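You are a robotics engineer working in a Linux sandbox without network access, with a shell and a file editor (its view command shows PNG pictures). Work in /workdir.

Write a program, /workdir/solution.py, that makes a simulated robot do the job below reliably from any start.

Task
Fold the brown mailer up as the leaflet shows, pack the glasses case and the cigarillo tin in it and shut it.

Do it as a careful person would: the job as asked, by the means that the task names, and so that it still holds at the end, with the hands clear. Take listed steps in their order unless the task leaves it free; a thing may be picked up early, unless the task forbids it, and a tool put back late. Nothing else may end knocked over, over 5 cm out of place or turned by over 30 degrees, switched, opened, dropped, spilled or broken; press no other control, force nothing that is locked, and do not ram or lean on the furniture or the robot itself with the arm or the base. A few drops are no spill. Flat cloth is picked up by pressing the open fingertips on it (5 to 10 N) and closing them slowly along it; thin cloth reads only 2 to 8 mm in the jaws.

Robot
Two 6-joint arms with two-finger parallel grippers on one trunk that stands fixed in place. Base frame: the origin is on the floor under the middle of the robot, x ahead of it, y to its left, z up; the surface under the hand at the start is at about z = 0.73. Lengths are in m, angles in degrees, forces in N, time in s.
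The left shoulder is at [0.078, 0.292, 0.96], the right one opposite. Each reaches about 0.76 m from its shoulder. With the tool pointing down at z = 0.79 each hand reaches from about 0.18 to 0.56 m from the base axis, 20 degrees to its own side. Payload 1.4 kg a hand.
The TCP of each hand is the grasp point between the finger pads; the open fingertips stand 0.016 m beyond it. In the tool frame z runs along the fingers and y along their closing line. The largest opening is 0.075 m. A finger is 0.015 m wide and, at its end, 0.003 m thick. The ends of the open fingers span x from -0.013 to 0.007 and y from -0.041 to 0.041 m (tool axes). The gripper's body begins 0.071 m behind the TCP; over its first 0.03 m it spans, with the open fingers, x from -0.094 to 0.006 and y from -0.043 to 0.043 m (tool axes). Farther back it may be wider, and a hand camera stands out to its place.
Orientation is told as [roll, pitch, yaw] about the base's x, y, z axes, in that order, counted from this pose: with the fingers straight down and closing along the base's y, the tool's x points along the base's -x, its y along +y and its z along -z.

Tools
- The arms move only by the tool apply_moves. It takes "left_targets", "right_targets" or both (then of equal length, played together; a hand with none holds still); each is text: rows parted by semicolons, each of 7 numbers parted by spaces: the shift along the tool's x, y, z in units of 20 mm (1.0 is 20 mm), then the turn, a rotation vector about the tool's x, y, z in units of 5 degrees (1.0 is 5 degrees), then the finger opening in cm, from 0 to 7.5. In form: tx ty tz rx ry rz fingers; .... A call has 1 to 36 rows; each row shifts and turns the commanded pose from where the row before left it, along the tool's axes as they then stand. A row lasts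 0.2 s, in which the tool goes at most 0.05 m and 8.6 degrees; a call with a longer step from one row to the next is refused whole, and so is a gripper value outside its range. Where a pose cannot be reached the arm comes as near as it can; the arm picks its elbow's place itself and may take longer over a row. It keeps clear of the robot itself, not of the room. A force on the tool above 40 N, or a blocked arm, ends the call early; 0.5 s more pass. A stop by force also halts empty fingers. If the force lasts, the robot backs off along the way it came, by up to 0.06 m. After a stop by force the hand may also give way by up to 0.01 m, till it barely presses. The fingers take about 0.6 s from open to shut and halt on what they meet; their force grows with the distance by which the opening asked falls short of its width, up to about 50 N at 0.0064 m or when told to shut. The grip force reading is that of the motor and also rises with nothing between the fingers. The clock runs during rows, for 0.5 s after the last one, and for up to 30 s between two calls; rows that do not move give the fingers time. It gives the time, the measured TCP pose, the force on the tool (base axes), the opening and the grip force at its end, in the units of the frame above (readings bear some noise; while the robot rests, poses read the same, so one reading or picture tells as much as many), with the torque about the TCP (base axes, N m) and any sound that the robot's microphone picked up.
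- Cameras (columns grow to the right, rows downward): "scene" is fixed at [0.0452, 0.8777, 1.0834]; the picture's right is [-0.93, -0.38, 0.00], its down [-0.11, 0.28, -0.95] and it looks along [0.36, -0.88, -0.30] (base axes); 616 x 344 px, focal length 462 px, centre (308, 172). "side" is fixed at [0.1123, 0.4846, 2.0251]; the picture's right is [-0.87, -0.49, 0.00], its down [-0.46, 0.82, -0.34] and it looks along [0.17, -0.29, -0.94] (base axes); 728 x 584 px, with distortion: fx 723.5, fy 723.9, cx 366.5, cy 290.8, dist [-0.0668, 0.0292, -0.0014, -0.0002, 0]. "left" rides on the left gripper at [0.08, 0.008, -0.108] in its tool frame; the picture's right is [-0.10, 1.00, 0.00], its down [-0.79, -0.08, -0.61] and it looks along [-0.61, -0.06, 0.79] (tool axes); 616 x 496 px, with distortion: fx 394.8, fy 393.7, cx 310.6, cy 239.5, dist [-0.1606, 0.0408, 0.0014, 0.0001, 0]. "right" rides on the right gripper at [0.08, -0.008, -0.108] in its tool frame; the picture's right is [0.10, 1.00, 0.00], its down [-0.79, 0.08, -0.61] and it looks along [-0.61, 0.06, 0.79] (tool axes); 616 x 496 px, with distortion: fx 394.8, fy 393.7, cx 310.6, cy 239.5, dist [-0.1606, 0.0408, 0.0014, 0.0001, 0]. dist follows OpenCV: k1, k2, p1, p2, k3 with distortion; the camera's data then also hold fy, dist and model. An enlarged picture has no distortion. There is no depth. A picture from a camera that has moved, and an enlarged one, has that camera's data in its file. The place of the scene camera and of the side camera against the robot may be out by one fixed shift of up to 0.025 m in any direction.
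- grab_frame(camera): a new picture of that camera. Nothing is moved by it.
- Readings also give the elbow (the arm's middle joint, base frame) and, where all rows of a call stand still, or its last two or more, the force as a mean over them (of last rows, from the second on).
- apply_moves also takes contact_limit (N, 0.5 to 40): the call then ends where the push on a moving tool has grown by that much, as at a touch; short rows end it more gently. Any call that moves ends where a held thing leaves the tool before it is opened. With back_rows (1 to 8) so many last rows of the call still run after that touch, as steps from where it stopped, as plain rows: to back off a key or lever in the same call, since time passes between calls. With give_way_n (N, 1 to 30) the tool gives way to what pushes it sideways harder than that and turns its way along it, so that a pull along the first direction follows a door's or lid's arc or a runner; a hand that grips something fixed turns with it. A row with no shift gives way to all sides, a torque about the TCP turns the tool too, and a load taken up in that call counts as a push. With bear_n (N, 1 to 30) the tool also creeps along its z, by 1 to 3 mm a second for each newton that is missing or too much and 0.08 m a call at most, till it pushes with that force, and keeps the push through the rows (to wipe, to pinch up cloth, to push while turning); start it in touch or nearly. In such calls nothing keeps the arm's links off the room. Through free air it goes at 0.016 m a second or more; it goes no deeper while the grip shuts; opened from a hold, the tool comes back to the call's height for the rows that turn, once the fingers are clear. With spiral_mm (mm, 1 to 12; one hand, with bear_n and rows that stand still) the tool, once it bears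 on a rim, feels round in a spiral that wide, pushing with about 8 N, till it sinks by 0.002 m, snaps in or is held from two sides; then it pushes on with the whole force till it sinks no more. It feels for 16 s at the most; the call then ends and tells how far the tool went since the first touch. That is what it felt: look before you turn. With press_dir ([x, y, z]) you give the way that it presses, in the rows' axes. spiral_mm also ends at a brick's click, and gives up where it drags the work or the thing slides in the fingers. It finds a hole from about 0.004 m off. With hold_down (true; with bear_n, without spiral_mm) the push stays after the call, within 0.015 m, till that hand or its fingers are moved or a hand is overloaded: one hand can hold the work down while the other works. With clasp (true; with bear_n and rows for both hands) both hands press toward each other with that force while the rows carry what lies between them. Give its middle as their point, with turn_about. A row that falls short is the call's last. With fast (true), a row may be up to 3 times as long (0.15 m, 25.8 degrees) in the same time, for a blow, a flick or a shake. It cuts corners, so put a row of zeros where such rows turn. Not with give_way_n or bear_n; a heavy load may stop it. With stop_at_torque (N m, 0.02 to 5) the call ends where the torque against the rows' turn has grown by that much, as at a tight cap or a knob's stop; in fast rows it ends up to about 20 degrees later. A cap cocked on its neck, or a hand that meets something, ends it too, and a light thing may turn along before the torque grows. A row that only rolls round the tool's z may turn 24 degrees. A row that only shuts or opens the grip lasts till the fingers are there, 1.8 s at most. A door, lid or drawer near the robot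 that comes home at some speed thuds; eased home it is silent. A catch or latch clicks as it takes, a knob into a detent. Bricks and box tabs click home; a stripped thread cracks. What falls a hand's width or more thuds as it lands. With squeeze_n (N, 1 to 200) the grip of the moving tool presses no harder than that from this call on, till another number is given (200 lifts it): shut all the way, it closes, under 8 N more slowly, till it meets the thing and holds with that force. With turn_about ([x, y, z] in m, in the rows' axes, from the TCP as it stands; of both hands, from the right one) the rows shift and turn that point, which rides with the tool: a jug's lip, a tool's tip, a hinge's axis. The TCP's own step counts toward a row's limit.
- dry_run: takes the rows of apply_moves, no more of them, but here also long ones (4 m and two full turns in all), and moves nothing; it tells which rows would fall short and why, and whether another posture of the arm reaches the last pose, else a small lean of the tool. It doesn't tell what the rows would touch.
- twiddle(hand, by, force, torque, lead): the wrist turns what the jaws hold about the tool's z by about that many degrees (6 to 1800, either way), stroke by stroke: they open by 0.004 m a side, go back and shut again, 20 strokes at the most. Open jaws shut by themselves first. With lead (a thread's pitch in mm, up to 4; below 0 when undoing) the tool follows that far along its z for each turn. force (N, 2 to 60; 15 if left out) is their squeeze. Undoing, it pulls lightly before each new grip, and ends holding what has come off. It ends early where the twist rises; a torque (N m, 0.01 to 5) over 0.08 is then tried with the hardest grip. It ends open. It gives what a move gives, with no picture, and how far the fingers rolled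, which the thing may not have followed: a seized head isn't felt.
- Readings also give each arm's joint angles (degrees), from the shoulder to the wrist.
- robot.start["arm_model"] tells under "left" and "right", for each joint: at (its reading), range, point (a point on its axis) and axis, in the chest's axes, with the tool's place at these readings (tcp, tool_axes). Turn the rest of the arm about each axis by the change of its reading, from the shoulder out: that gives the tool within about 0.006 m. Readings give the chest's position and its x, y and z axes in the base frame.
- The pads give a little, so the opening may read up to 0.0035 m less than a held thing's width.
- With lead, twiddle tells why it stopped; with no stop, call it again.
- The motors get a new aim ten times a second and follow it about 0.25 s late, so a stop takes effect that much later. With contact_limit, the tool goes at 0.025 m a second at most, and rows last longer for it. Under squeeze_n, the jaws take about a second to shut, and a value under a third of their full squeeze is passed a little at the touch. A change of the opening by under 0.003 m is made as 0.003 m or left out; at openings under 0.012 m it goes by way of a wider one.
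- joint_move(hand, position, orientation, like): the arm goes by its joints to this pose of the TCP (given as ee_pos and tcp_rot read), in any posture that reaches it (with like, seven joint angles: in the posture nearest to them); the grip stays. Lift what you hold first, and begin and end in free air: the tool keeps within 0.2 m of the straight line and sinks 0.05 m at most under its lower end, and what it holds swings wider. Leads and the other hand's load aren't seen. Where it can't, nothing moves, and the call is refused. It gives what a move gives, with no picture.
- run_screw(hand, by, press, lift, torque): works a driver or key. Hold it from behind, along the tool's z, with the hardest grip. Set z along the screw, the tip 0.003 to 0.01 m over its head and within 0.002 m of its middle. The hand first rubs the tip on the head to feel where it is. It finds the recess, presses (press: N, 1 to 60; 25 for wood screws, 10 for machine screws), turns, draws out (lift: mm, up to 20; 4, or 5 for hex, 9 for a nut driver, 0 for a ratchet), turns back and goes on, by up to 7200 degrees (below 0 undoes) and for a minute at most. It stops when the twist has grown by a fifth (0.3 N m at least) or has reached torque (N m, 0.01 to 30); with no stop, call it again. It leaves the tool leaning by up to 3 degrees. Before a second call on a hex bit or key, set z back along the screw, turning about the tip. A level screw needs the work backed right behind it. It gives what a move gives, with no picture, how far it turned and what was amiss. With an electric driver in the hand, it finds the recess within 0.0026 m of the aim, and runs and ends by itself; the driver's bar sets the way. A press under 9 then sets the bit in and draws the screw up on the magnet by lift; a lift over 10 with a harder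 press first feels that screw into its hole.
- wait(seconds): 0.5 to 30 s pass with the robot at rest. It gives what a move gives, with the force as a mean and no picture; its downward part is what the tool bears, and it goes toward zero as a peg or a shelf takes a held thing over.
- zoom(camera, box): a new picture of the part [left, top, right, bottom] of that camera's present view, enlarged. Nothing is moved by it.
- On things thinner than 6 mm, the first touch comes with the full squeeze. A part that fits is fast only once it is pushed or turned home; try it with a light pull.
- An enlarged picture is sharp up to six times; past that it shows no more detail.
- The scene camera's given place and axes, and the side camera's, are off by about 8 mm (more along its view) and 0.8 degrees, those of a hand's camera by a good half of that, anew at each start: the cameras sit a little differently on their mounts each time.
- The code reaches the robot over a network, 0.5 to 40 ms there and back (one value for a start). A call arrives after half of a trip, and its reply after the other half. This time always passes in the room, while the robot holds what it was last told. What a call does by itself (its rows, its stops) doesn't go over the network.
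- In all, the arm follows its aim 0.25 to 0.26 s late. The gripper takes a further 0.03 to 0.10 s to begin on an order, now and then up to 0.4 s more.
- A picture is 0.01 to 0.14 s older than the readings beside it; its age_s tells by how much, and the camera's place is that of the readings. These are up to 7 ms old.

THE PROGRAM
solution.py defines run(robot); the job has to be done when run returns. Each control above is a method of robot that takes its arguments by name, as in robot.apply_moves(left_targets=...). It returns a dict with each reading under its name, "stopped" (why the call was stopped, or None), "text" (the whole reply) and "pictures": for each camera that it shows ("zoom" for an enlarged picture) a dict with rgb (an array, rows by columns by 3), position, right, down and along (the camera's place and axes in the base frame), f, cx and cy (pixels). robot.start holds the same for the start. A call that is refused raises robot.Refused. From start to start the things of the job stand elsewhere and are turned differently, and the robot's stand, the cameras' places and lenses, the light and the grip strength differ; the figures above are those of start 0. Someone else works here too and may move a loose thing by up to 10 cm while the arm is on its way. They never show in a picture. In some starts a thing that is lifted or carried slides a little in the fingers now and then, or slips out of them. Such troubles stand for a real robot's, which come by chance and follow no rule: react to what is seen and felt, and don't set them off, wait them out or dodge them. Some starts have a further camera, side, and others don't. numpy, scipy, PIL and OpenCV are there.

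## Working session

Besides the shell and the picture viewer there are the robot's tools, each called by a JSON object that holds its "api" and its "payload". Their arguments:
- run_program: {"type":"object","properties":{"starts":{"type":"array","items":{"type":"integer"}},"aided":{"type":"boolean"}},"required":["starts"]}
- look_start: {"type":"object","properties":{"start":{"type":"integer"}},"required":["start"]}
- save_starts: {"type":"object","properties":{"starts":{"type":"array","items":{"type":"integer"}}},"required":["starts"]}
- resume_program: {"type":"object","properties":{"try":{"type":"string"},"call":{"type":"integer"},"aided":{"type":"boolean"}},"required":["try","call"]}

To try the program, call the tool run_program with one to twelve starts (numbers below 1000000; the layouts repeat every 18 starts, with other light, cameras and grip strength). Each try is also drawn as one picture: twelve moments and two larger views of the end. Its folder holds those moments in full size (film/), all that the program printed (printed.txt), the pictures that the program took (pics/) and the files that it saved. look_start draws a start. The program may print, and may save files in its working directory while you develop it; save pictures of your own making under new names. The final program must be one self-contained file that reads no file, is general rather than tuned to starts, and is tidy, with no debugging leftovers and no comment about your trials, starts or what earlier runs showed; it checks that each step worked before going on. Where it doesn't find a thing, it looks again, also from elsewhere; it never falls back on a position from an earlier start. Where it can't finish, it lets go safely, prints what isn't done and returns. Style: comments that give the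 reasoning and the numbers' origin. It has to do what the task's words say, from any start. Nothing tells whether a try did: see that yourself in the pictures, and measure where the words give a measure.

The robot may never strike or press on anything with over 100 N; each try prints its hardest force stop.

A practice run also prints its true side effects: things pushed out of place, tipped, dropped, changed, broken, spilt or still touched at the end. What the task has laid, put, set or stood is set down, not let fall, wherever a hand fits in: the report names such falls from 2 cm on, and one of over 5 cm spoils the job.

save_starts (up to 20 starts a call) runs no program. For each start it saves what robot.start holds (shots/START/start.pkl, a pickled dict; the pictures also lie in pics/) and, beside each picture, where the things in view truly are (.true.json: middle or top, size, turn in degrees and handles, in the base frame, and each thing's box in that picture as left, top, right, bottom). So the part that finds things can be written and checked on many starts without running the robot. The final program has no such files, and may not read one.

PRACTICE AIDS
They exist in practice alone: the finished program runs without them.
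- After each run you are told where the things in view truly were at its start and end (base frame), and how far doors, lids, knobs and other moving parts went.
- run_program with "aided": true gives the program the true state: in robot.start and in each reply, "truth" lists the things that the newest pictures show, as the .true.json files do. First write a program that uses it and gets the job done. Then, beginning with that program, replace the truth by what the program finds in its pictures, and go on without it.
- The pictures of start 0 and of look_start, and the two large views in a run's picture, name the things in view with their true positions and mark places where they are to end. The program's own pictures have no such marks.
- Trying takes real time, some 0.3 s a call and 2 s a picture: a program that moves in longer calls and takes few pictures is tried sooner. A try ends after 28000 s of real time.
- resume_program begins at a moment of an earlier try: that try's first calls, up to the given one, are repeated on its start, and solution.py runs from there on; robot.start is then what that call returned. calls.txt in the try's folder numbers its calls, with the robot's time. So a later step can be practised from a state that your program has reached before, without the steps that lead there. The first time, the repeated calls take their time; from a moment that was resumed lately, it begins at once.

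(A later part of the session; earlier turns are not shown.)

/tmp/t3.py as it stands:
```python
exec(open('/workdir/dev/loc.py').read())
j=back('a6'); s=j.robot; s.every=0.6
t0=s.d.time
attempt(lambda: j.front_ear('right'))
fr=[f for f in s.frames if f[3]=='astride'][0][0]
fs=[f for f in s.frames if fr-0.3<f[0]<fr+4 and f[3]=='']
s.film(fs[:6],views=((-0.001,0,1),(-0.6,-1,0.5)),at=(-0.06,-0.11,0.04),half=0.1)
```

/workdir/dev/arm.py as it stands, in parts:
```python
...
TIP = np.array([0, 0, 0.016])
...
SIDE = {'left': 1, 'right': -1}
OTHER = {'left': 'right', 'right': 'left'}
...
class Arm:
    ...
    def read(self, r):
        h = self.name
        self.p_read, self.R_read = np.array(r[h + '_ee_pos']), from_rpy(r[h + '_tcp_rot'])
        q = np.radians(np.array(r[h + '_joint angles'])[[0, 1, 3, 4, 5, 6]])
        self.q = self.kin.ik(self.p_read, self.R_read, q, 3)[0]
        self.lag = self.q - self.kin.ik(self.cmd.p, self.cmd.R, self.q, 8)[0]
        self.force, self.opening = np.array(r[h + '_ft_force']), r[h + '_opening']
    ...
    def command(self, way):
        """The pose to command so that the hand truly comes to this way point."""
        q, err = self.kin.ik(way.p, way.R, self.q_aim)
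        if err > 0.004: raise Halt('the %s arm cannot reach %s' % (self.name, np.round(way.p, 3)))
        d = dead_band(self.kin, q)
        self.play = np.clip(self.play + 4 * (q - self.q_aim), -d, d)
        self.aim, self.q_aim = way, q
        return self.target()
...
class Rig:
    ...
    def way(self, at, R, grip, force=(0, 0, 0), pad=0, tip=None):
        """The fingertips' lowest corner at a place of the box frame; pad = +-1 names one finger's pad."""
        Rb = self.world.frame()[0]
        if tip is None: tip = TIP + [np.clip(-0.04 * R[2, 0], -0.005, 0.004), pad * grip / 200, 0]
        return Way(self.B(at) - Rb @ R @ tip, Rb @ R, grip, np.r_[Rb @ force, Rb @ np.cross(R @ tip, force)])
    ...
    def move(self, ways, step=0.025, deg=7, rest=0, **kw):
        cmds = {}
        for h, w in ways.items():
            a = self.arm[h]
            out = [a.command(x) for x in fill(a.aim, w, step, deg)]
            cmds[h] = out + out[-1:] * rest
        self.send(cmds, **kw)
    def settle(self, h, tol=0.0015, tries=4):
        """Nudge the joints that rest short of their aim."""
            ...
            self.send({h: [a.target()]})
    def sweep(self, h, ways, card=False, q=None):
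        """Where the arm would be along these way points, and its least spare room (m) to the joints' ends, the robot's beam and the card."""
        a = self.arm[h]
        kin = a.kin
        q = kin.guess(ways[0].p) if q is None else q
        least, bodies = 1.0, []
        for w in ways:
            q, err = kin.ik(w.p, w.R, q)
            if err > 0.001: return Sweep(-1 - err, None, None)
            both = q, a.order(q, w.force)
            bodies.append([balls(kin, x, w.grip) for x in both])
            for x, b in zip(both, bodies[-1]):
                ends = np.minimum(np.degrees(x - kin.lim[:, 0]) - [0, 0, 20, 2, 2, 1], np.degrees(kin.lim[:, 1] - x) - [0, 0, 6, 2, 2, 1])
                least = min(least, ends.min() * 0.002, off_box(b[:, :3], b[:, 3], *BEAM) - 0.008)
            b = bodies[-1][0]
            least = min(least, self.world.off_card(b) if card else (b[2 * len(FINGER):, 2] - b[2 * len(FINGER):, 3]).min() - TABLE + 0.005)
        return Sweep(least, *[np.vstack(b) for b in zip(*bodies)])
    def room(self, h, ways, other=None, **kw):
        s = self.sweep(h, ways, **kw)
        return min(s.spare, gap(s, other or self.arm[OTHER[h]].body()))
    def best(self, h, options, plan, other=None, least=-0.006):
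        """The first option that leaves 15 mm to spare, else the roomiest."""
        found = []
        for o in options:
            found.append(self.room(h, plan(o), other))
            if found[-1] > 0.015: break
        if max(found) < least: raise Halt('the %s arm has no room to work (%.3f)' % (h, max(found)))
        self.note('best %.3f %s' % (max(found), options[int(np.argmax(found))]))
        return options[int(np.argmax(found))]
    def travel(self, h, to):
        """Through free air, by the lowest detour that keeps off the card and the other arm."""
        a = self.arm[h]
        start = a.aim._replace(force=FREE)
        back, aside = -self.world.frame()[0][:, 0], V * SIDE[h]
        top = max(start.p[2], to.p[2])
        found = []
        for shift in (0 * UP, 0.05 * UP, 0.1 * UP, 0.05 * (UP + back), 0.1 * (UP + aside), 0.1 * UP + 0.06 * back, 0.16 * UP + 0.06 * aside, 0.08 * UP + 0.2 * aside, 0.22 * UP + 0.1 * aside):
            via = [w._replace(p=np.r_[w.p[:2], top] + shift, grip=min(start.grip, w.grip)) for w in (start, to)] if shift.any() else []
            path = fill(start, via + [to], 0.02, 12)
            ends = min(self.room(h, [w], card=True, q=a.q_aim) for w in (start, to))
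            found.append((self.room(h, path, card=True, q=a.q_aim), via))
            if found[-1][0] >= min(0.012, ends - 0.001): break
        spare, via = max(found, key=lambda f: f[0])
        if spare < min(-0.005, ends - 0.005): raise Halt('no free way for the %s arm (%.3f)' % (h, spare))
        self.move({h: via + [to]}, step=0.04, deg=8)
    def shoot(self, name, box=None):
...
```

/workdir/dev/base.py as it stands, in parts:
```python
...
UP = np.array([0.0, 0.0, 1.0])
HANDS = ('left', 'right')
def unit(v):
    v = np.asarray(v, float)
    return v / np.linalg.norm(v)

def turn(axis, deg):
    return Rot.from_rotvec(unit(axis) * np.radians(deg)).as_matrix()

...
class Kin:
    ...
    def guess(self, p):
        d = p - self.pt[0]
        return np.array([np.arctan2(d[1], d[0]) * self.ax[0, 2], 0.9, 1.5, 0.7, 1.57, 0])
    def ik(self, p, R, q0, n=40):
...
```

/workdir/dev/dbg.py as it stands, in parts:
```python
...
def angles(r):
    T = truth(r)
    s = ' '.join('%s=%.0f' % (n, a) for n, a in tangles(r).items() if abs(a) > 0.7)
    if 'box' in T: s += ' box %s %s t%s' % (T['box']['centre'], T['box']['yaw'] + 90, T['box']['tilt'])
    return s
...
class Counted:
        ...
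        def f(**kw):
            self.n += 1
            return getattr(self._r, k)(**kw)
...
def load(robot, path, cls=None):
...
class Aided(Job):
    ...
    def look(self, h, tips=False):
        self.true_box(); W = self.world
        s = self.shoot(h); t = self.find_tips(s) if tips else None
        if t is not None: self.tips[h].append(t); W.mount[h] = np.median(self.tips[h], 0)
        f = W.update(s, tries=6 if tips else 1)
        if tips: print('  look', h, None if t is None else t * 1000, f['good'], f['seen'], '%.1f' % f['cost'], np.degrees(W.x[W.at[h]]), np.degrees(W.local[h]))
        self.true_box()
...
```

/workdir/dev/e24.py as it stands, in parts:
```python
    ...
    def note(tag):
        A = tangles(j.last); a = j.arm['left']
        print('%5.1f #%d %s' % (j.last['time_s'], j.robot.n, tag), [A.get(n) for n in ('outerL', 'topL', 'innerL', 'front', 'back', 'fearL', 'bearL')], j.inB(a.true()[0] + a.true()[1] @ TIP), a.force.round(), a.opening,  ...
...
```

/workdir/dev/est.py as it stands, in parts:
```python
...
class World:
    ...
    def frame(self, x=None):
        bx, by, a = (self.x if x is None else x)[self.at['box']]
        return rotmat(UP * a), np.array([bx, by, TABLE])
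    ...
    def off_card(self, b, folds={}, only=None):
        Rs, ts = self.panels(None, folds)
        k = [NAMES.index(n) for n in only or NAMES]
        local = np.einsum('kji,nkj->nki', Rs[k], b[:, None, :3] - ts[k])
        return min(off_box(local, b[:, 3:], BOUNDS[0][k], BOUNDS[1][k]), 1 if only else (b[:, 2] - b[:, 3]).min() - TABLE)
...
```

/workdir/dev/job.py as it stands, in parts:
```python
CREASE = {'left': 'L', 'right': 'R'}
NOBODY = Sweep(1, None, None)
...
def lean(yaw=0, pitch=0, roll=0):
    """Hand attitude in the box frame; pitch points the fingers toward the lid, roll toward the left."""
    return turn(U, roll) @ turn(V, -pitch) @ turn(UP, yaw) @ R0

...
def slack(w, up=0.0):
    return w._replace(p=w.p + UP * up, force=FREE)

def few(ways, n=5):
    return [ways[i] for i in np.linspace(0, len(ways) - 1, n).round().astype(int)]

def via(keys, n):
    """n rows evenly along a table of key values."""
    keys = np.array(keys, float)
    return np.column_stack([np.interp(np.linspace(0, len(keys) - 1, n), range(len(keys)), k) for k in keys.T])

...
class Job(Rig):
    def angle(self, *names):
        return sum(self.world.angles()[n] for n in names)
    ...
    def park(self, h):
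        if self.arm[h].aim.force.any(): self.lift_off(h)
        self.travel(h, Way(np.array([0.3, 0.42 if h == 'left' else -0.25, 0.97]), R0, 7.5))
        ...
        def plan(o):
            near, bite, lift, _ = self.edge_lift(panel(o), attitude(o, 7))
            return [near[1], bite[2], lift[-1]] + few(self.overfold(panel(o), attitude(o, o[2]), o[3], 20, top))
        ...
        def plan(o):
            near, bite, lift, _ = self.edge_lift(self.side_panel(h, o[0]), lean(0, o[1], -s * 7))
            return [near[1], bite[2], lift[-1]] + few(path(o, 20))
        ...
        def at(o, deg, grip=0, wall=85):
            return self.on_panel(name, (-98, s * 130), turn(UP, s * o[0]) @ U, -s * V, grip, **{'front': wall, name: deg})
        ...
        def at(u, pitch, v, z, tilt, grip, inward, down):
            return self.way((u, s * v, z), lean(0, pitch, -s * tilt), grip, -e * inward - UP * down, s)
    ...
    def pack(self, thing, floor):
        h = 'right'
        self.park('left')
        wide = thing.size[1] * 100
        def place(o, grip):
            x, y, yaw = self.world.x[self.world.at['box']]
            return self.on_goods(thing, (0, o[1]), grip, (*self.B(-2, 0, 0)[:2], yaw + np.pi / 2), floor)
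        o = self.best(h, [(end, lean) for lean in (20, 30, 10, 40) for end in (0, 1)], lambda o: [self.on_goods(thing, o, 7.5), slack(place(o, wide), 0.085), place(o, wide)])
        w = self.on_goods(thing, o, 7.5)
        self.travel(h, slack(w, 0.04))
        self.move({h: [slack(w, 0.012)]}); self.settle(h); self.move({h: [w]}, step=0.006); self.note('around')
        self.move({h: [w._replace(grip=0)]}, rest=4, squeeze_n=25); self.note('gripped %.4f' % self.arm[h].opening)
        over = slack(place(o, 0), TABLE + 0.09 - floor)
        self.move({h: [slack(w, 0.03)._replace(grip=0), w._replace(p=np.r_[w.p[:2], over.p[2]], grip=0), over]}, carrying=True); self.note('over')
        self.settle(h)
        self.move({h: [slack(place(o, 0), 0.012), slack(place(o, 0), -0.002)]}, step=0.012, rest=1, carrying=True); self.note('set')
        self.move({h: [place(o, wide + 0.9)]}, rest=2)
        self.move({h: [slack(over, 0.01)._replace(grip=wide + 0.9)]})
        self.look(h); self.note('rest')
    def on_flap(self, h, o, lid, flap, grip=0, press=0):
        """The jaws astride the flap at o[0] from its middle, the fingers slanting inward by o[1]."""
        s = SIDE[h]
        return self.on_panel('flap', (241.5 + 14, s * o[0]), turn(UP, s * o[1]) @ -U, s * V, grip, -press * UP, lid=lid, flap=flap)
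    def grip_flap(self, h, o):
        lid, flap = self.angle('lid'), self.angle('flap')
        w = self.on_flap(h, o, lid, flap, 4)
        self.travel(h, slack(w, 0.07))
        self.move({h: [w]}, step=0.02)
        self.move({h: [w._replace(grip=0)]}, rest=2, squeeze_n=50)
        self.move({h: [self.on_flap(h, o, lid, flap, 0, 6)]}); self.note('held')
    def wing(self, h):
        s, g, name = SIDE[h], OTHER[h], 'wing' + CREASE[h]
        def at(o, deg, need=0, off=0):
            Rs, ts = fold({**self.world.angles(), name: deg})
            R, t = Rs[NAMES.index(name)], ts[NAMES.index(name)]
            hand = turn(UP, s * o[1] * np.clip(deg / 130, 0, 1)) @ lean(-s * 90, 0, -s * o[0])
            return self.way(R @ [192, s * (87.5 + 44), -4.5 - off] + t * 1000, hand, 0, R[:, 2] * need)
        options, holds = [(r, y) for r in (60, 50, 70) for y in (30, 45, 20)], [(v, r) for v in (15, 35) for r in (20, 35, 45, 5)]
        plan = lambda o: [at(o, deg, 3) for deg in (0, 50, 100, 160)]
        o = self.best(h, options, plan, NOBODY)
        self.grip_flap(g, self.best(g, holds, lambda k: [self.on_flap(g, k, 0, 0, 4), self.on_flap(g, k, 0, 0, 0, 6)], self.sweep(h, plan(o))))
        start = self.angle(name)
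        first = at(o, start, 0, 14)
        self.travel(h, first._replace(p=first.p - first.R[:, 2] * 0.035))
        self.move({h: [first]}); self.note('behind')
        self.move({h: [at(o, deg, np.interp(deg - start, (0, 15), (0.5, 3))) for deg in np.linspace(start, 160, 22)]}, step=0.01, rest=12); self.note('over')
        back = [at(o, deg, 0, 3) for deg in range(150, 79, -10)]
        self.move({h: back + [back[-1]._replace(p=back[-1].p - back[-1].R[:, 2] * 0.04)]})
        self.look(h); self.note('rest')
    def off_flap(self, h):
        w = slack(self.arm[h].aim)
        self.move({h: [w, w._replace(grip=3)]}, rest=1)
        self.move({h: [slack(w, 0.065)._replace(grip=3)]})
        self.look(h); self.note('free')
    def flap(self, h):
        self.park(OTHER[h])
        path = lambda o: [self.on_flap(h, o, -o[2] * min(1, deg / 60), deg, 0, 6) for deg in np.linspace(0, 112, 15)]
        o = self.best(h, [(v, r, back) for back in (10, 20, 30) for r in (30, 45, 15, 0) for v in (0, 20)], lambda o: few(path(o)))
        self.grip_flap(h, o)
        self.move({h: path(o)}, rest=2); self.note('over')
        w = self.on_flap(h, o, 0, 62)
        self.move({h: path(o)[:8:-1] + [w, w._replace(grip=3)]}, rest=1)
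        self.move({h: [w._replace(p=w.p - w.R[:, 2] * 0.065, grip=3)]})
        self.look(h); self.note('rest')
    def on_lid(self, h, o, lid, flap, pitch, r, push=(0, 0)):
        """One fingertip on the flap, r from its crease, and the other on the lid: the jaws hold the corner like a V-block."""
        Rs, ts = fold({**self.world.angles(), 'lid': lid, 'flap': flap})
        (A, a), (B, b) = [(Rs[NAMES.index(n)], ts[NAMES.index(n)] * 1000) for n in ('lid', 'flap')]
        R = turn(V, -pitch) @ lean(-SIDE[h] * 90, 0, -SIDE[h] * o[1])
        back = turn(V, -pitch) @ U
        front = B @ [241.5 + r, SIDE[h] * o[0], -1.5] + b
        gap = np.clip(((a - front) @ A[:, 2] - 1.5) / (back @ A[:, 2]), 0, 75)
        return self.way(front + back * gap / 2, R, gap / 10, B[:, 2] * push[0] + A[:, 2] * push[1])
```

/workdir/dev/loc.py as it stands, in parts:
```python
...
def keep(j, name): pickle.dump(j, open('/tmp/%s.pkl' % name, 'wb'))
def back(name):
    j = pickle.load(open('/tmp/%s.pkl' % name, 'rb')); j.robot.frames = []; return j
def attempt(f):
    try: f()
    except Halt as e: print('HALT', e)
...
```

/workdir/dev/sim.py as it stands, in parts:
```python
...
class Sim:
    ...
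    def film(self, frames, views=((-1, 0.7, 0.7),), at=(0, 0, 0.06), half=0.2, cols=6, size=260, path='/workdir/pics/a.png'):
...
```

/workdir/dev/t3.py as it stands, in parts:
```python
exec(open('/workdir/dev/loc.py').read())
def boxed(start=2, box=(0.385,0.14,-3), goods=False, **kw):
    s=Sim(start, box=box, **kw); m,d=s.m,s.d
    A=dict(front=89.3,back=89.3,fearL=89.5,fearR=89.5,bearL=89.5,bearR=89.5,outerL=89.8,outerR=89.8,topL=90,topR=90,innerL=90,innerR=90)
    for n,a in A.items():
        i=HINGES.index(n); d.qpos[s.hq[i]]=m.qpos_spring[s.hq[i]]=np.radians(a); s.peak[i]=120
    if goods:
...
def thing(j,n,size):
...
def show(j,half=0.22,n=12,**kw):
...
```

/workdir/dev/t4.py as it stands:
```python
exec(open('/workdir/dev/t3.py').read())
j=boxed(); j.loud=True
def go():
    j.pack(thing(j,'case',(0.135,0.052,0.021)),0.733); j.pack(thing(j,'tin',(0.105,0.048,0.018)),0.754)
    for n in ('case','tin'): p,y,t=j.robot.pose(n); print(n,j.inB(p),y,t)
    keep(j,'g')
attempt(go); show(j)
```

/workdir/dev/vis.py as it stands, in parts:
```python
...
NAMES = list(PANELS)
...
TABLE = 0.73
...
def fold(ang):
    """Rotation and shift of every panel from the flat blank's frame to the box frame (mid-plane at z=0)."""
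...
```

```bash
cd /workdir/dev && python3 - <<'E'
s=open('job.py').read()
a=s.index("        over = slack(place(o, 0), TABLE"); b=s.index("    def on_flap(")
s=s[:a]+'''        over = slack(place(o, 0), TABLE + 0.085 - floor)
        self.move({h: [slack(w, 0.035)._replace(grip=0)]}, carrying=True)
        Rb = self.world.frame()[0]
        stage = over._replace(p=over.p + Rb @ [-0.035, -0.2, 0])
        self.travel(h, stage, np.array([[*(self.arm[h].aim.R.T @ (UP * 0.007 + unit(w.R[:, 0] * [1, 1, 0]) * d) + TIP), 0.025] for d in (-0.05, 0, 0.05)]))
        self.move({h: [over._replace(p=over.p + Rb @ [-0.02, 0, 0]), over]}, carrying=True); self.note('over')
        self.settle(h)
        self.move({h: [slack(place(o, 0), 0.012), slack(place(o, 0), -0.002)]}, step=0.012, rest=1, carrying=True); self.note('set')
        self.move({h: [place(o, wide + 0.7)]}, rest=2)
        over = over._replace(grip=wide + 0.7)
        self.move({h: [over, over._replace(p=over.p + Rb @ [-0.02, -0.02, 0.01])]})
        self.look(h); self.note('rest')
'''+s[b:]
open('job.py','w').write(s)
s=open('arm.py').read()
s=s.replace("def sweep(self, h, ways, card=False, q=None):","def sweep(self, h, ways, card=False, q=None, load=None):")
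s=s.replace("""            b = bodies[-1][0]
""","""            b = bodies[-1][0]
            if load is not None: least = min(least, self.world.off_card(np.column_stack([w.p + load[:, :3] @ w.R.T, load[:, 3]]), only=NAMES))
""")
s=s.replace("def travel(self, h, to):","def travel(self, h, to, load=None):")
s=s.replace("ends = min(self.room(h, [w], card=True, q=a.q_aim) for w in (start, to))","ends = min(self.room(h, [w], card=True, q=a.q_aim, load=load) for w in (start, to))")
s=s.replace("found.append((self.room(h, path, card=True, q=a.q_aim), via))","found.append((self.room(h, path, card=True, q=a.q_aim, load=load), via))")
s=s.replace("self.move({h: via + [to]}, step=0.04, deg=8)","self.move({h: via + [to]}, step=0.04, deg=8, carrying=load is not None)")
open('arm.py','w').write(s)
E
python3 t4.py; cat > t5.py <<'E'
exec(open('/workdir/dev/t3.py').read())
j=back('g'); j.loud=True
def go():
    j.wing('right'); j.off_flap('left'); j.wing('left'); keep(j,'w'); j.off_flap('right'); j.flap('right'); keep(j,'f')
attempt(go); show(j)
E
python3 t5.py
```

```text
  2.4 best 0.033 (1, 20) | front=89 back=89 fearL=90 bearL=90 outerL=90 topL=90 innerL=90 fearR=90 bearR=90 outerR=90 topR=90 innerR=90 | box 385 140 -3.0 t0 | bearL/outerL:0.1 bearR/outerR:0.1
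  6.9 around |  | box 385 140 -3.0 t0 | 
  8.4 gripped 0.0520 |  | box 385 140 -3.0 t0 | case/Rfp0:25.9 case/Rfm0:25.0
 13.3 over |  | box 385 140 -3.0 t0 | case/Rfp0:25.0 case/Rfm0:25.0
 16.3 set |  | box 385 141 -2.8 t0 | case/Rfp0:26.1 case/Rfm0:25.0
 19.3 rest |  | box 385 141 -2.8 t0 | case/Rfp0:6.4 case/Rfm0:5.2
 20.0 best 0.019 (1, 20) |  | box 385 141 -2.8 t0 | 
 26.2 around |  | box 384 141 -2.8 t0 | 
 27.7 gripped 0.0479 |  | box 384 141 -2.8 t0 | Rfp0/tin:26.2 Rfm0/tin:25.1
 33.0 over |  | box 384 141 -2.7 t0 | Rfp0/tin:25.2 Rfm0/tin:25.3
 35.8 set |  | box 384 141 -2.7 t0 | Rfp0/tin:25.8 Rfm0/tin:25.0 case/tin:8.6
 38.6 rest |  | box 383 141 -2.7 t0 | case/tin:6.2 Rfp0/tin:6.5 Rfm0/tin:5.6
case [-3.  -2.7 13.6] -93.01974286433257 0.082832837108406
tin [-1.3 -0.8 33.1] -92.8515907217839 0.11038490900236626
 38.6 best 0.067 (60, 30) |  | box 383 141 -2.7 t0 | 
 38.6 best 0.020 (15, 35) |  | box 383 141 -2.7 t0 | 
 45.4 held |  | box 382 141 -2.8 t0 | case/tin:0.9 Lfm3/R31:4.4 flap/Lfp0:12.8 flap/Lfp1:10.7 flap/Lfp2:8.0 flap/Lfm0:11.2 flap/Lfm1:11.5 flap/Lfm2:7.8
 49.2 behind | back=88 flap=2 | box 383 144 -2.4 t0 | flap/Lfp0:11.8 flap/Lfp1:11.3 flap/Lfp2:8.8 flap/Lfm0:12.2 flap/Lfm1:13.7 flap/Lfm2:6.8 case/tin:0.7 L50/R32:10.5 L50/R31:16.1 L50/R50:6.5
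 56.7 over | back=84 lid=4 flap=5 wingR=155 | box 381 147 -3.0 t0 | flap/Lfp0:15.7 flap/Lfp1:11.7 flap/Lfp2:13.4 flap/Lfm0:17.2 flap/Lfm1:13.6 flap/Lfm2:7.8 case/tin:0.8 Rfp0/wingR:4.2 back/topL:0.8 back/topR:0.8 bearL/outerL:0.1 bearR/outerR:0.1 Rfm0/wingR:4.3 bearL/topL:0.4 bearR/topR:0.4
 59.4 rest | back=86 lid=2 wingR=88 | box 381 147 -3.0 t0 | flap/Lfp0:12.0 flap/Lfp1:11.1 flap/Lfp2:8.6 flap/Lfm0:11.4 flap/Lfm1:11.7 flap/Lfm2:6.7 Rfm0/wingR:3.1 bearL/topL:0.2 bearR/topR:0.3 case/tin:0.6 Rfp0/wingR:1.0
 62.0 free | back=90 lid=0 flap=-0 | box 381 147 -3.0 t0 | flap/Lfp0:10.2 flap/Lfp1:11.0 flap/Lfp2:8.5 flap/Lfm0:11.5 flap/Lfm1:11.7 flap/Lfm2:6.2 case/tin:0.7
 62.0 best 0.009 (50, 30) |  | box 381 147 -3.0 t0 | 
 62.0 best 0.016 (15, 45) |  | box 381 147 -3.0 t0 | 
 67.0 held |  | box 380 147 -3.0 t0 | case/tin:0.9 Lfm3/Rfp3:9.6 Lfp2/Rfm3:11.4 Lfp1/Rfm3:2.8 Lfm1/Rfp3:51.3 Lfm1/Rfm3:49.2 flap/Rfm0:0.3 flap/Rfp2:0.2
 69.4 behind |  | box 367 125 -2.6 t1 | case/tin:1.1 Lfm1/Rfp3:46.9 Lfm1/Rfm3:100.3 Lfp1/Rfm3:50.1 back/topL:0.5 back/topR:0.5 flap/Rfp1:25.8 flap/Rfm0:10.4 flap/Lfm0:19.7 flap/Rfm2:15.4 flap/Rfm3:6.1 lid/Rfp0:79.8 lid/Rfm0:23.8 flap/Rfp0:61.8 flap/Rfm1:11.4 flap/Rfp2:8.1 flap/Rfp3:9.4
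 76.9 over | back=83 flap=4 wingL=7 | box 348 107 -3.6 t0 | lid/Rfp0:4.9 flap/Rfp0:27.3 flap/Rfp1:12.3 flap/Rfp2:12.3 flap/Rfp3:25.1 flap/Rfm0:14.4 flap/Rfm1:12.6 flap/Rfm2:16.1 flap/Rfm3:18.0 case/tin:1.4 lid/Rfm0:4.3 Lfm0/wingL:14.9 fearL/outerL:0.1 Lfm1/wingL:20.9 bearL/topL:5.8 bearR/topR:5.8 bearL/outerL:0.1 bearR/outerR:0.2
 79.6 rest |  | box 349 109 -2.9 t0 | flap/Rfp0:13.4 flap/Rfp1:11.6 flap/Rfp2:9.5 flap/Rfp3:4.6 flap/Rfm0:8.8 flap/Rfm1:14.9 flap/Rfm2:13.0 flap/Rfm3:7.1 Lfm1/wingL:4.1 bearL/topL:0.9 bearR/topR:0.9 case/tin:0.6 Lfm0/wingL:3.9
 82.2 free | back=90 flap=0 | box 363 120 -3.3 t0 | flap/Rfp0:9.5 flap/Rfp1:10.3 flap/Rfp2:7.7 flap/Rfp3:5.4 flap/Rfm0:7.1 flap/Rfm1:11.0 flap/Rfm2:8.6 flap/Rfm3:6.8 case/tin:1.0
 85.1 best 0.036 (20, 30, 30) |  | box 363 120 -3.3 t0 | case/tin:1.0
HALT the right arm cannot reach [0.4 0.1 1. ]
```

```bash
cd /workdir/dev && python3 - <<'E'
s=open('job.py').read()
old=s[s.index("        self.grip_flap(g, self.best(g, holds"):s.index("        self.move({h: [first]}); self.note('behind')")]
new='''        start = self.angle(name)
        first = at(o, start, 0, 14)
        self.travel(h, first._replace(p=first.p - first.R[:, 2] * 0.035))
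        self.grip_flap(g, self.best(g, holds, lambda k: [self.on_flap(g, k, 0, 0, 4), self.on_flap(g, k, 0, 0, 0, 6)], self.sweep(h, plan(o))))
'''
s=s.replace(old,new)
open('job.py','w').write(s)
E
cat > t5.py <<'E'
exec(open('/workdir/dev/t3.py').read())
j=back('g'); j.loud=True
print(np.degrees(j.arm['left'].kin.lim).round().T)
def go():
    j.wing('right'); j.off_flap('left'); j.wing('left'); j.off_flap('right'); keep(j,'w')
attempt(go); show(j)
for h in HANDS:
  for o in [(v, r, back) for back in (0, 15, 30) for r in (0, 15, 30, 45,60) for v in (10,)]:
    path = [j.on_flap(h, o, -o[2] * min(1, deg / 60), deg, 0, 6) for deg in np.linspace(0, 112, 15)]
    S=j.sweep(h,path); kin=j.arm[h].kin; q=kin.guess(path[0].p)
    for w in path: q,e=kin.ik(w.p,w.R,q)
    print(h,o,'%.3f'%S.spare,np.degrees(q).round())
E
python3 t5.py
```

```text
[[-148.  -88.    2.  -88.    2. -118.]
 [ 173.  118.  175.   88.  178.  118.]]
 38.6 best 0.067 (60, 30) |  | box 383 141 -2.7 t0 | 
 41.3 best 0.020 (15, 35) |  | box 382 141 -2.7 t0 | case/tin:0.8
 48.1 held |  | box 381 141 -2.8 t0 | case/tin:1.2 flap/Lfp2:19.5 flap/Lfm0:11.0 flap/Lfm2:11.5 flap/Lfp0:11.0 flap/Lfp1:10.7 flap/Lfm1:12.0
 49.0 behind |  | box 381 141 -2.9 t0 | flap/Lfp0:13.0 flap/Lfp1:10.7 flap/Lfp2:9.6 flap/Lfm0:15.6 flap/Lfm1:13.6 flap/Lfm2:6.3 case/tin:0.5
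 56.5 over | wingR=41 | box 377 163 -3.7 t0 | flap/Lfp0:19.0 flap/Lfp1:14.4 flap/Lfp2:29.0 flap/Lfm0:20.3 flap/Lfm1:23.8 flap/Lfm2:37.1 case/tin:0.9 Rfp1/wingR:23.0 Rfp0/wingR:21.5 back/topL:0.6 back/topR:0.6 bearL/outerL:0.1 fearR/outerR:0.1 lid/Rfp0:6.4
 59.2 rest | wingR=20 | box 376 161 -3.3 t0 | flap/Lfp0:13.4 flap/Lfp1:10.8 flap/Lfp2:13.6 flap/Lfm0:21.1 flap/Lfm1:16.7 flap/Lfm2:9.6 Rfp1/wingR:4.7 case/tin:0.8 back/topL:1.1 back/topR:1.1 Rfp0/wingR:3.6
 61.8 free |  | box 375 159 -3.3 t0 | flap/Lfp0:10.4 flap/Lfp1:10.8 flap/Lfp2:8.8 flap/Lfm0:11.8 flap/Lfm1:14.2 flap/Lfm2:3.9 case/tin:0.9
 61.8 best 0.003 (50, 30) |  | box 375 159 -3.3 t0 | 
HALT the left arm cannot reach [0.5 0.3 0.9]
left (10, 0, 0) -1.058 [ 83.  84. 175. -42. 155. -68.]
left (10, 15, 0) -1.123 [173. 118. 175. -88.   2. 118.]
left (10, 30, 0) -1.158 [-80. 107. 134.  33.  92.  43.]
left (10, 45, 0) -1.135 [-148.  118.  163.  -88.  178. -118.]
left (10, 60, 0) -1.069 [ -3.  69. 175. -88.  24. -85.]
left (10, 0, 15) -1.055 [ 39.  49. 159. -88. 125. -95.]
left (10, 15, 15) -1.109 [ 30.  48. 175. -88. 101. -93.]
left (10, 30, 15) -1.138 [ 18.  49. 175. -88.  74. -92.]
left (10, 45, 15) -1.109 [  6.  46. 174. -88.  48. -90.]
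left (10, 60, 15) -1.054 [ -2.  47. 156. -88.  25. -89.]
left (10, 0, 30) 0.012 [ 36.  32. 148. -80. 122. -85.]
left (10, 15, 30) -0.001 [ 28.  30. 155. -87.  99. -86.]
left (10, 30, 30) -1.009 [ 17.  30. 157. -88.  74. -88.]
left (10, 45, 30) -0.004 [  7.  32. 154. -88.  49. -89.]
left (10, 60, 30) 0.009 [ -1.  34. 147. -81.  26. -91.]
right (10, 0, 0) -1.089 [  70.  118.    2.   88.  175. -118.]
right (10, 15, 0) -1.064 [  69.  118.    2.   88.  151. -118.]
right (10, 30, 0) -1.026 [  64.   71.   99.  -88.  123. -114.]
right (10, 45, 0) -1.025 [  59.   65.  111.  -88.  105. -110.]
right (10, 60, 0) -1.019 [  53.   60.  118.  -88.   85. -108.]
right (10, 0, 15) -1.089 [  67.  118.    2.   88.  162. -113.]
right (10, 15, 15) -1.064 [  66.  118.    2.   88.  148. -103.]
right (10, 30, 15) -1.026 [ 64. 118.   2.  88. 132. -99.]
right (10, 45, 15) 0.007 [ 57.  55. 112. -82. 105. -96.]
right (10, 60, 15) 0.006 [ 51.  53. 117. -83.  84. -95.]
right (10, 0, 30) -1.089 [ 64. 118.   2.  88. 157. -70.]
right (10, 15, 30) -1.064 [ 63. 118.   2.  88. 143. -77.]
right (10, 30, 30) -1.026 [ 61. 118.   2.  88. 127. -79.]
right (10, 45, 30) 0.049 [ 55.  48. 110. -62. 103. -83.]
right (10, 60, 30) 0.038 [ 49.  47. 114. -67.  82. -83.]
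```

```bash
cd /workdir/dev && cat > t5.py <<'E'
exec(open('/workdir/dev/t3.py').read())
j=back('g'); j.loud=True; j.robot.every=0.7
def go():
    j.wing('right')
attempt(go); s=j.robot; s.film([f for f in s.frames if f[0]>47.5][:12],views=((0.01,0,1),(-0.5,-1,0.5)),at=(0.03,-0.08,0.14),half=0.16)
E
python3 t5.py >/dev/null
```

```text
(no output)
```

View /workdir/pics/a.png

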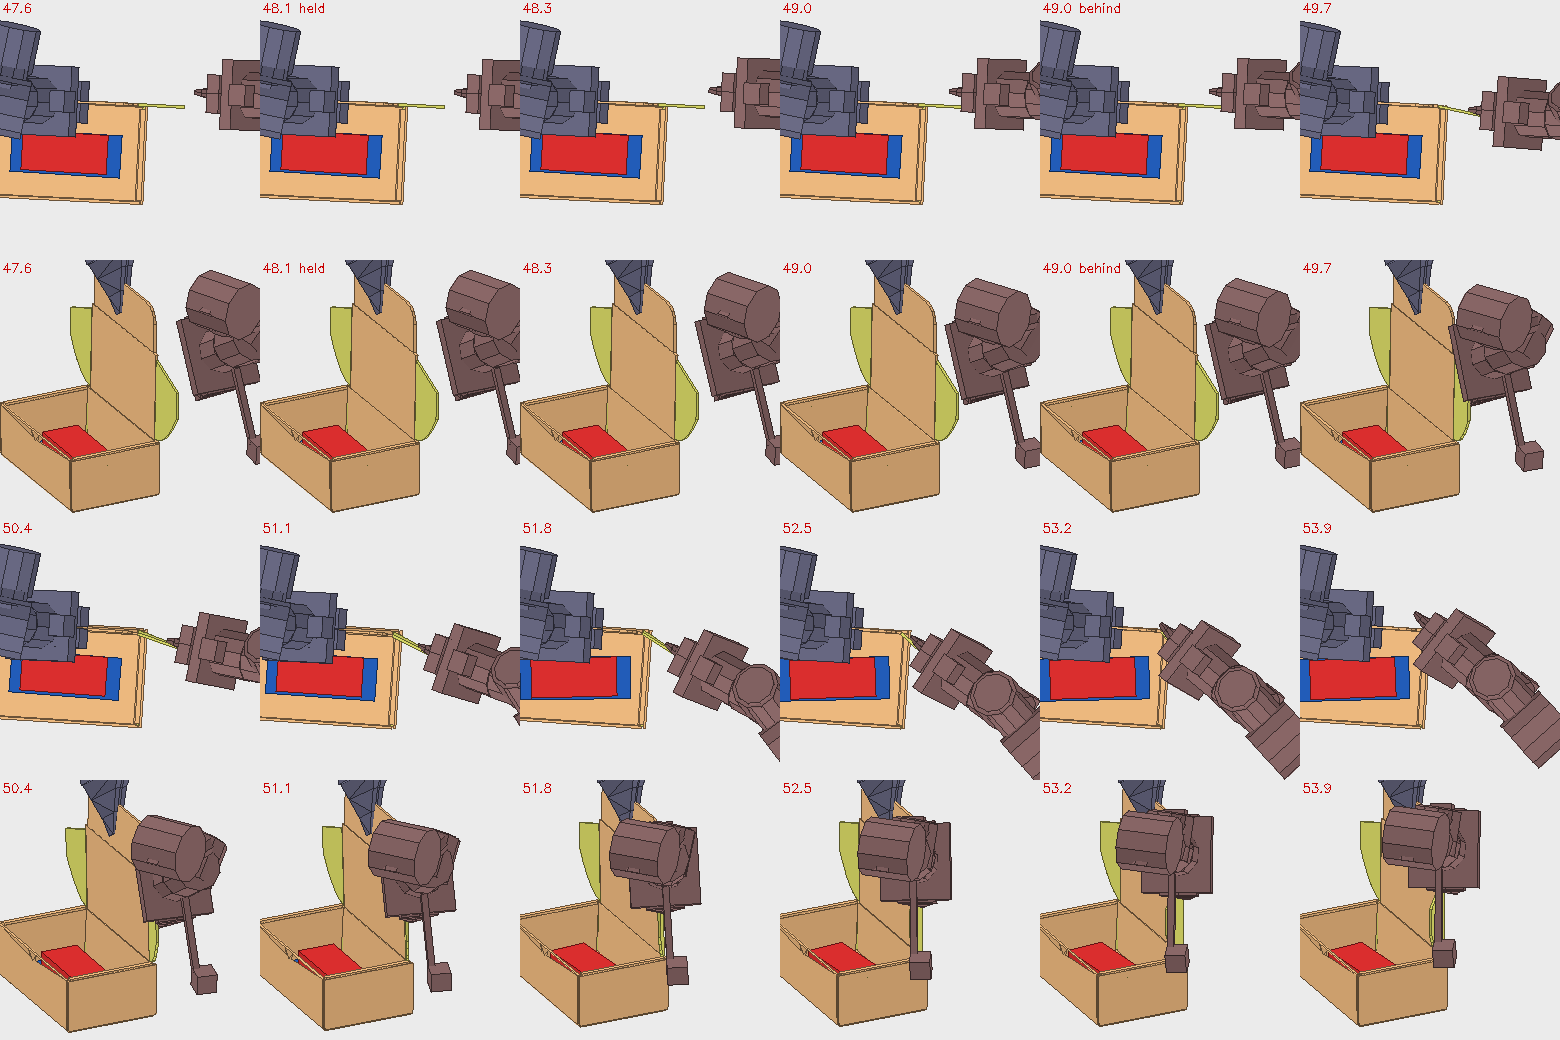

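```bash
cd /workdir/dev && python3 - <<'E'
s=open('job.py').read()
a=s.index("    def wing(self, h):"); b=s.index("    def off_flap(")
s=s[:a]+'''    def wing(self, h):
        s, g, name = SIDE[h], OTHER[h], 'wing' + CREASE[h]
        def at(o, deg, need=0, off=0):
            Rs, ts = fold({**self.world.angles(), name: deg})
            R, t = Rs[NAMES.index(name)], ts[NAMES.index(name)]
            hand = lean(-s * 90, np.interp(deg, (60, 140), (0, o[1])), -s * o[0]) if o[2] else turn(V, -np.interp(deg, (60, 140), (0, o[1]))) @ lean(-s * 90, 0, -s * o[0])
            return self.way(R @ [192, s * (87.5 + 43), -4.5 - off] + t * 1000, hand, 0, R[:, 2] * need)
        plan = lambda o: [at(o, 0, 0, 14)] + [at(o, deg, 3.3) for deg in (0, 50, 90, 125, 160)]
        o = self.best(h, [(r, p, k) for r in (55, 45, 35) for p in (30, 45) for k in (0, 1)], plan, NOBODY, only=('lid', 'flap'))
        start = self.angle(name)
        first = at(o, start, 0, 14)
        self.travel(h, first._replace(p=first.p + self.world.frame()[0] @ V * s * 0.04))
        holds = [(v, r) for v in (15, 40) for r in (20, 35, 45, 5)]
        self.grip_flap(g, self.best(g, holds, lambda k: [self.on_flap(g, k, 0, 0, 4), self.on_flap(g, k, 0, 0, 0, 6)], self.sweep(h, plan(o))))
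        self.move({h: [first]}); self.note('behind')
        self.move({h: [at(o, deg, np.interp(deg - start, (0, 15), (0.5, 3.3))) for deg in np.linspace(start, 160, 22)]}, step=0.01, rest=12); self.note('over')
        back = [at(o, deg, 0, 3) for deg in range(150, 79, -10)]
        self.move({h: back + [back[-1]._replace(p=back[-1].p + self.world.frame()[0] @ V * s * 0.04)]})
        self.look(h); self.note('rest')
'''+s[b:]
a=s.index("    def flap(self, h):"); b=s.index("    def on_lid(")
s=s[:a]+'''    def flap(self, h):
        self.park(OTHER[h])
        path = lambda o: [self.on_flap(h, o, -o[2] * min(1, deg / 60), deg, 0, 6) for deg in np.linspace(0, 110, 15)]
        o = self.best(h, [(v, r, back) for back in (18, 25, 32) for r in (45, 58, 30) for v in (10,)], lambda o: few(path(o)))
        self.grip_flap(h, o)
        self.move({h: path(o)}, rest=2); self.note('over')
        w = self.on_flap(h, o, 5, 62)
        self.move({h: [self.on_flap(h, o, lid, flap, 0, 6) for lid, flap in via([(-o[2], 110), (0, 70), (20, 62)], 12)] + [w, w._replace(grip=3)]}, rest=1)
        self.move({h: [w._replace(p=w.p - w.R[:, 2] * 0.08, grip=3)]})
        self.look(h); self.note('rest')
'''+s[b:]
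open('job.py','w').write(s)
s=open('arm.py').read()
s=s.replace("def sweep(self, h, ways, card=False, q=None, load=None):","def sweep(self, h, ways, card=False, q=None, load=None, only=None):")
s=s.replace("""            if load is not None: least""","""            if only: least = min(least, self.world.off_card(b, only=only) + 0.008)
            if load is not None: least""")
s=s.replace("def best(self, h, options, plan, other=None, least=-0.006):","def best(self, h, options, plan, other=None, least=-0.006, **kw):").replace("found.append(self.room(h, plan(o), other))","found.append(self.room(h, plan(o), other, **kw))")
s=s.replace("np.round(way.p, 3)))","np.round(way.p * 1000)))")
open('arm.py','w').write(s)
E
cat > t5.py <<'E'
exec(open('/workdir/dev/t3.py').read())
j=back('g'); j.loud=True
def go():
    j.wing('right'); j.off_flap('left'); j.wing('left'); j.off_flap('right'); keep(j,'w'); j.flap('right'); keep(j,'f')
attempt(go); show(j)
E
python3 t5.py | cut -c1-420
```

```text
 38.6 best 0.022 (55, 30, 0) |  | box 383 141 -2.7 t0 | 
 41.1 best 0.034 (15, 35) |  | box 382 141 -2.7 t0 | case/tin:0.8
 47.9 held |  | box 381 141 -2.9 t0 | case/tin:1.0 flap/Lfp0:14.3 flap/Lfp1:10.7 flap/Lfp2:8.3 flap/Lfm0:11.8 flap/Lfm1:13.1 flap/Lfm2:11.7
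 48.8 behind |  | box 381 141 -2.9 t0 | flap/Lfp0:11.8 flap/Lfp1:10.7 flap/Lfp2:7.1 flap/Lfm0:11.4 flap/Lfm1:13.4 flap/Lfm2:5.0 case/tin:0.5
 56.3 over | back=83 lid=4 flap=6 wingR=147 | box 380 150 -2.8 t1 | flap/Lfp0:13.0 flap/Lfp1:13.0 flap/Lfp2:19.1 flap/Lfm0:19.9 flap/Lfm1:15.9 flap/Lfm2:17.9 case/tin:1.1 Rfp1/wingR:0.9 Rfp0/wingR:5.7 back/topL:0.6 back/topR:0.6 bearL/outerL:0.1 bearR/outerR:0.1 Rfm0/wingR:7.5 bearL/topL:4.2 bearR/topR:4.1
 59.0 rest | back=85 lid=2 wingR=83 | box 380 150 -2.8 t0 | flap/Lfp0:11.6 flap/Lfp1:13.1 flap/Lfp2:8.7 flap/Lfm0:12.2 flap/Lfm1:11.2 flap/Lfm2:7.1 Rfm0/wingR:5.7 bearL/topL:2.8 bearR/topR:2.8 case/tin:0.5
 61.6 free | back=90 lid=0 flap=-0 | box 379 150 -2.8 t0 | flap/Lfp0:9.9 flap/Lfp1:11.1 flap/Lfp2:8.7 flap/Lfm0:11.6 flap/Lfm1:12.2 flap/Lfm2:6.5 case/tin:0.8
 61.6 best 0.018 (45, 30, 0) |  | box 379 150 -2.8 t0 | 
 63.3 best 0.030 (15, 45) |  | box 379 150 -2.8 t0 | case/tin:0.9
 69.5 held |  | box 378 150 -2.6 t0 | case/tin:0.9 flap/Rfp2:15.1 flap/Rfm0:15.9 flap/Rfm2:11.5 flap/Rfp0:12.4 flap/Rfp1:11.7 flap/Rfm1:12.5
 70.4 behind |  | box 378 150 -2.6 t0 | flap/Rfp0:11.9 flap/Rfp1:9.8 flap/Rfp2:8.4 flap/Rfm0:10.7 flap/Rfm1:12.3 flap/Rfm2:7.2 case/tin:0.5
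 77.9 over | back=83 lid=-2 flap=7 wingL=7 | box 346 127 -4.2 t2 | flap/Rfp0:23.0 flap/Rfp1:20.6 flap/Rfp2:14.0 flap/Rfm0:15.4 flap/Rfm1:13.8 flap/Rfm2:14.1 case/tin:1.1 Lfm1/wingL:1.0 Lfm0/wingL:9.1 back/topL:0.9 back/topR:0.9 bearR/outerR:0.1 bearL/outerL:0.1 Lfp0/lid:3.9 Lfm0/lid:6.4 bearL/topL:1.5 bearR/topR:1.6
 80.6 rest |  | box 339 132 -2.6 t1 | Lfp0/lid:2.7 Lfm0/lid:3.5 flap/Rfp0:18.3 flap/Rfp1:15.8 flap/Rfp2:9.1 flap/Rfm0:10.3 flap/Rfm1:17.4 flap/Rfm2:12.5 bearL/topL:1.8 bearR/topR:1.8 case/tin:1.1 Lfm0/wingL:6.3 bearL/outerL:0.1 bearR/outerR:0.1
 83.2 free | back=89 lid=0 flap=-0 | box 348 135 -3.2 t0 | flap/Rfp0:14.2 flap/Rfp1:10.0 flap/Rfp2:12.7 flap/Rfm0:12.1 flap/Rfm1:13.2 flap/Rfm2:9.5 bearL/topL:1.6 bearR/topR:1.6 case/tin:0.9
 86.5 best 0.029 (10, 45, 25) |  | box 348 135 -3.2 t0 | case/tin:1.0
 90.7 held |  | box 347 132 -4.5 t0 | case/tin:1.2 flap/Rfp2:25.8 flap/Rfm0:12.5 flap/Rfm2:19.8 flap/Rfp0:11.9 flap/Rfp1:10.5 flap/Rfm1:13.3
 95.8 over | back=83 lid=2 flap=104 | box 349 129 -5.5 t15 | flap/Rfp0:14.5 flap/Rfp1:11.2 flap/Rfp2:13.0 flap/Rfm0:18.4 flap/Rfm1:14.9 flap/Rfm2:8.3 case/tin:0.9 bearL/topL:1.9 bearR/topR:2.0
101.0 rest | back=90 lid=0 flap=55 | box 348 132 -4.5 t0 | flap/Rfp0:11.8 flap/Rfp1:11.0 flap/Rfp2:10.4 flap/Rfm0:18.8 flap/Rfm1:16.3 flap/Rfm2:6.9 bearL/topL:1.7 bearR/topR:1.8 case/tin:0.7 bearR/outerR:0.1 back/topL:0.9 back/topR:0.9
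```

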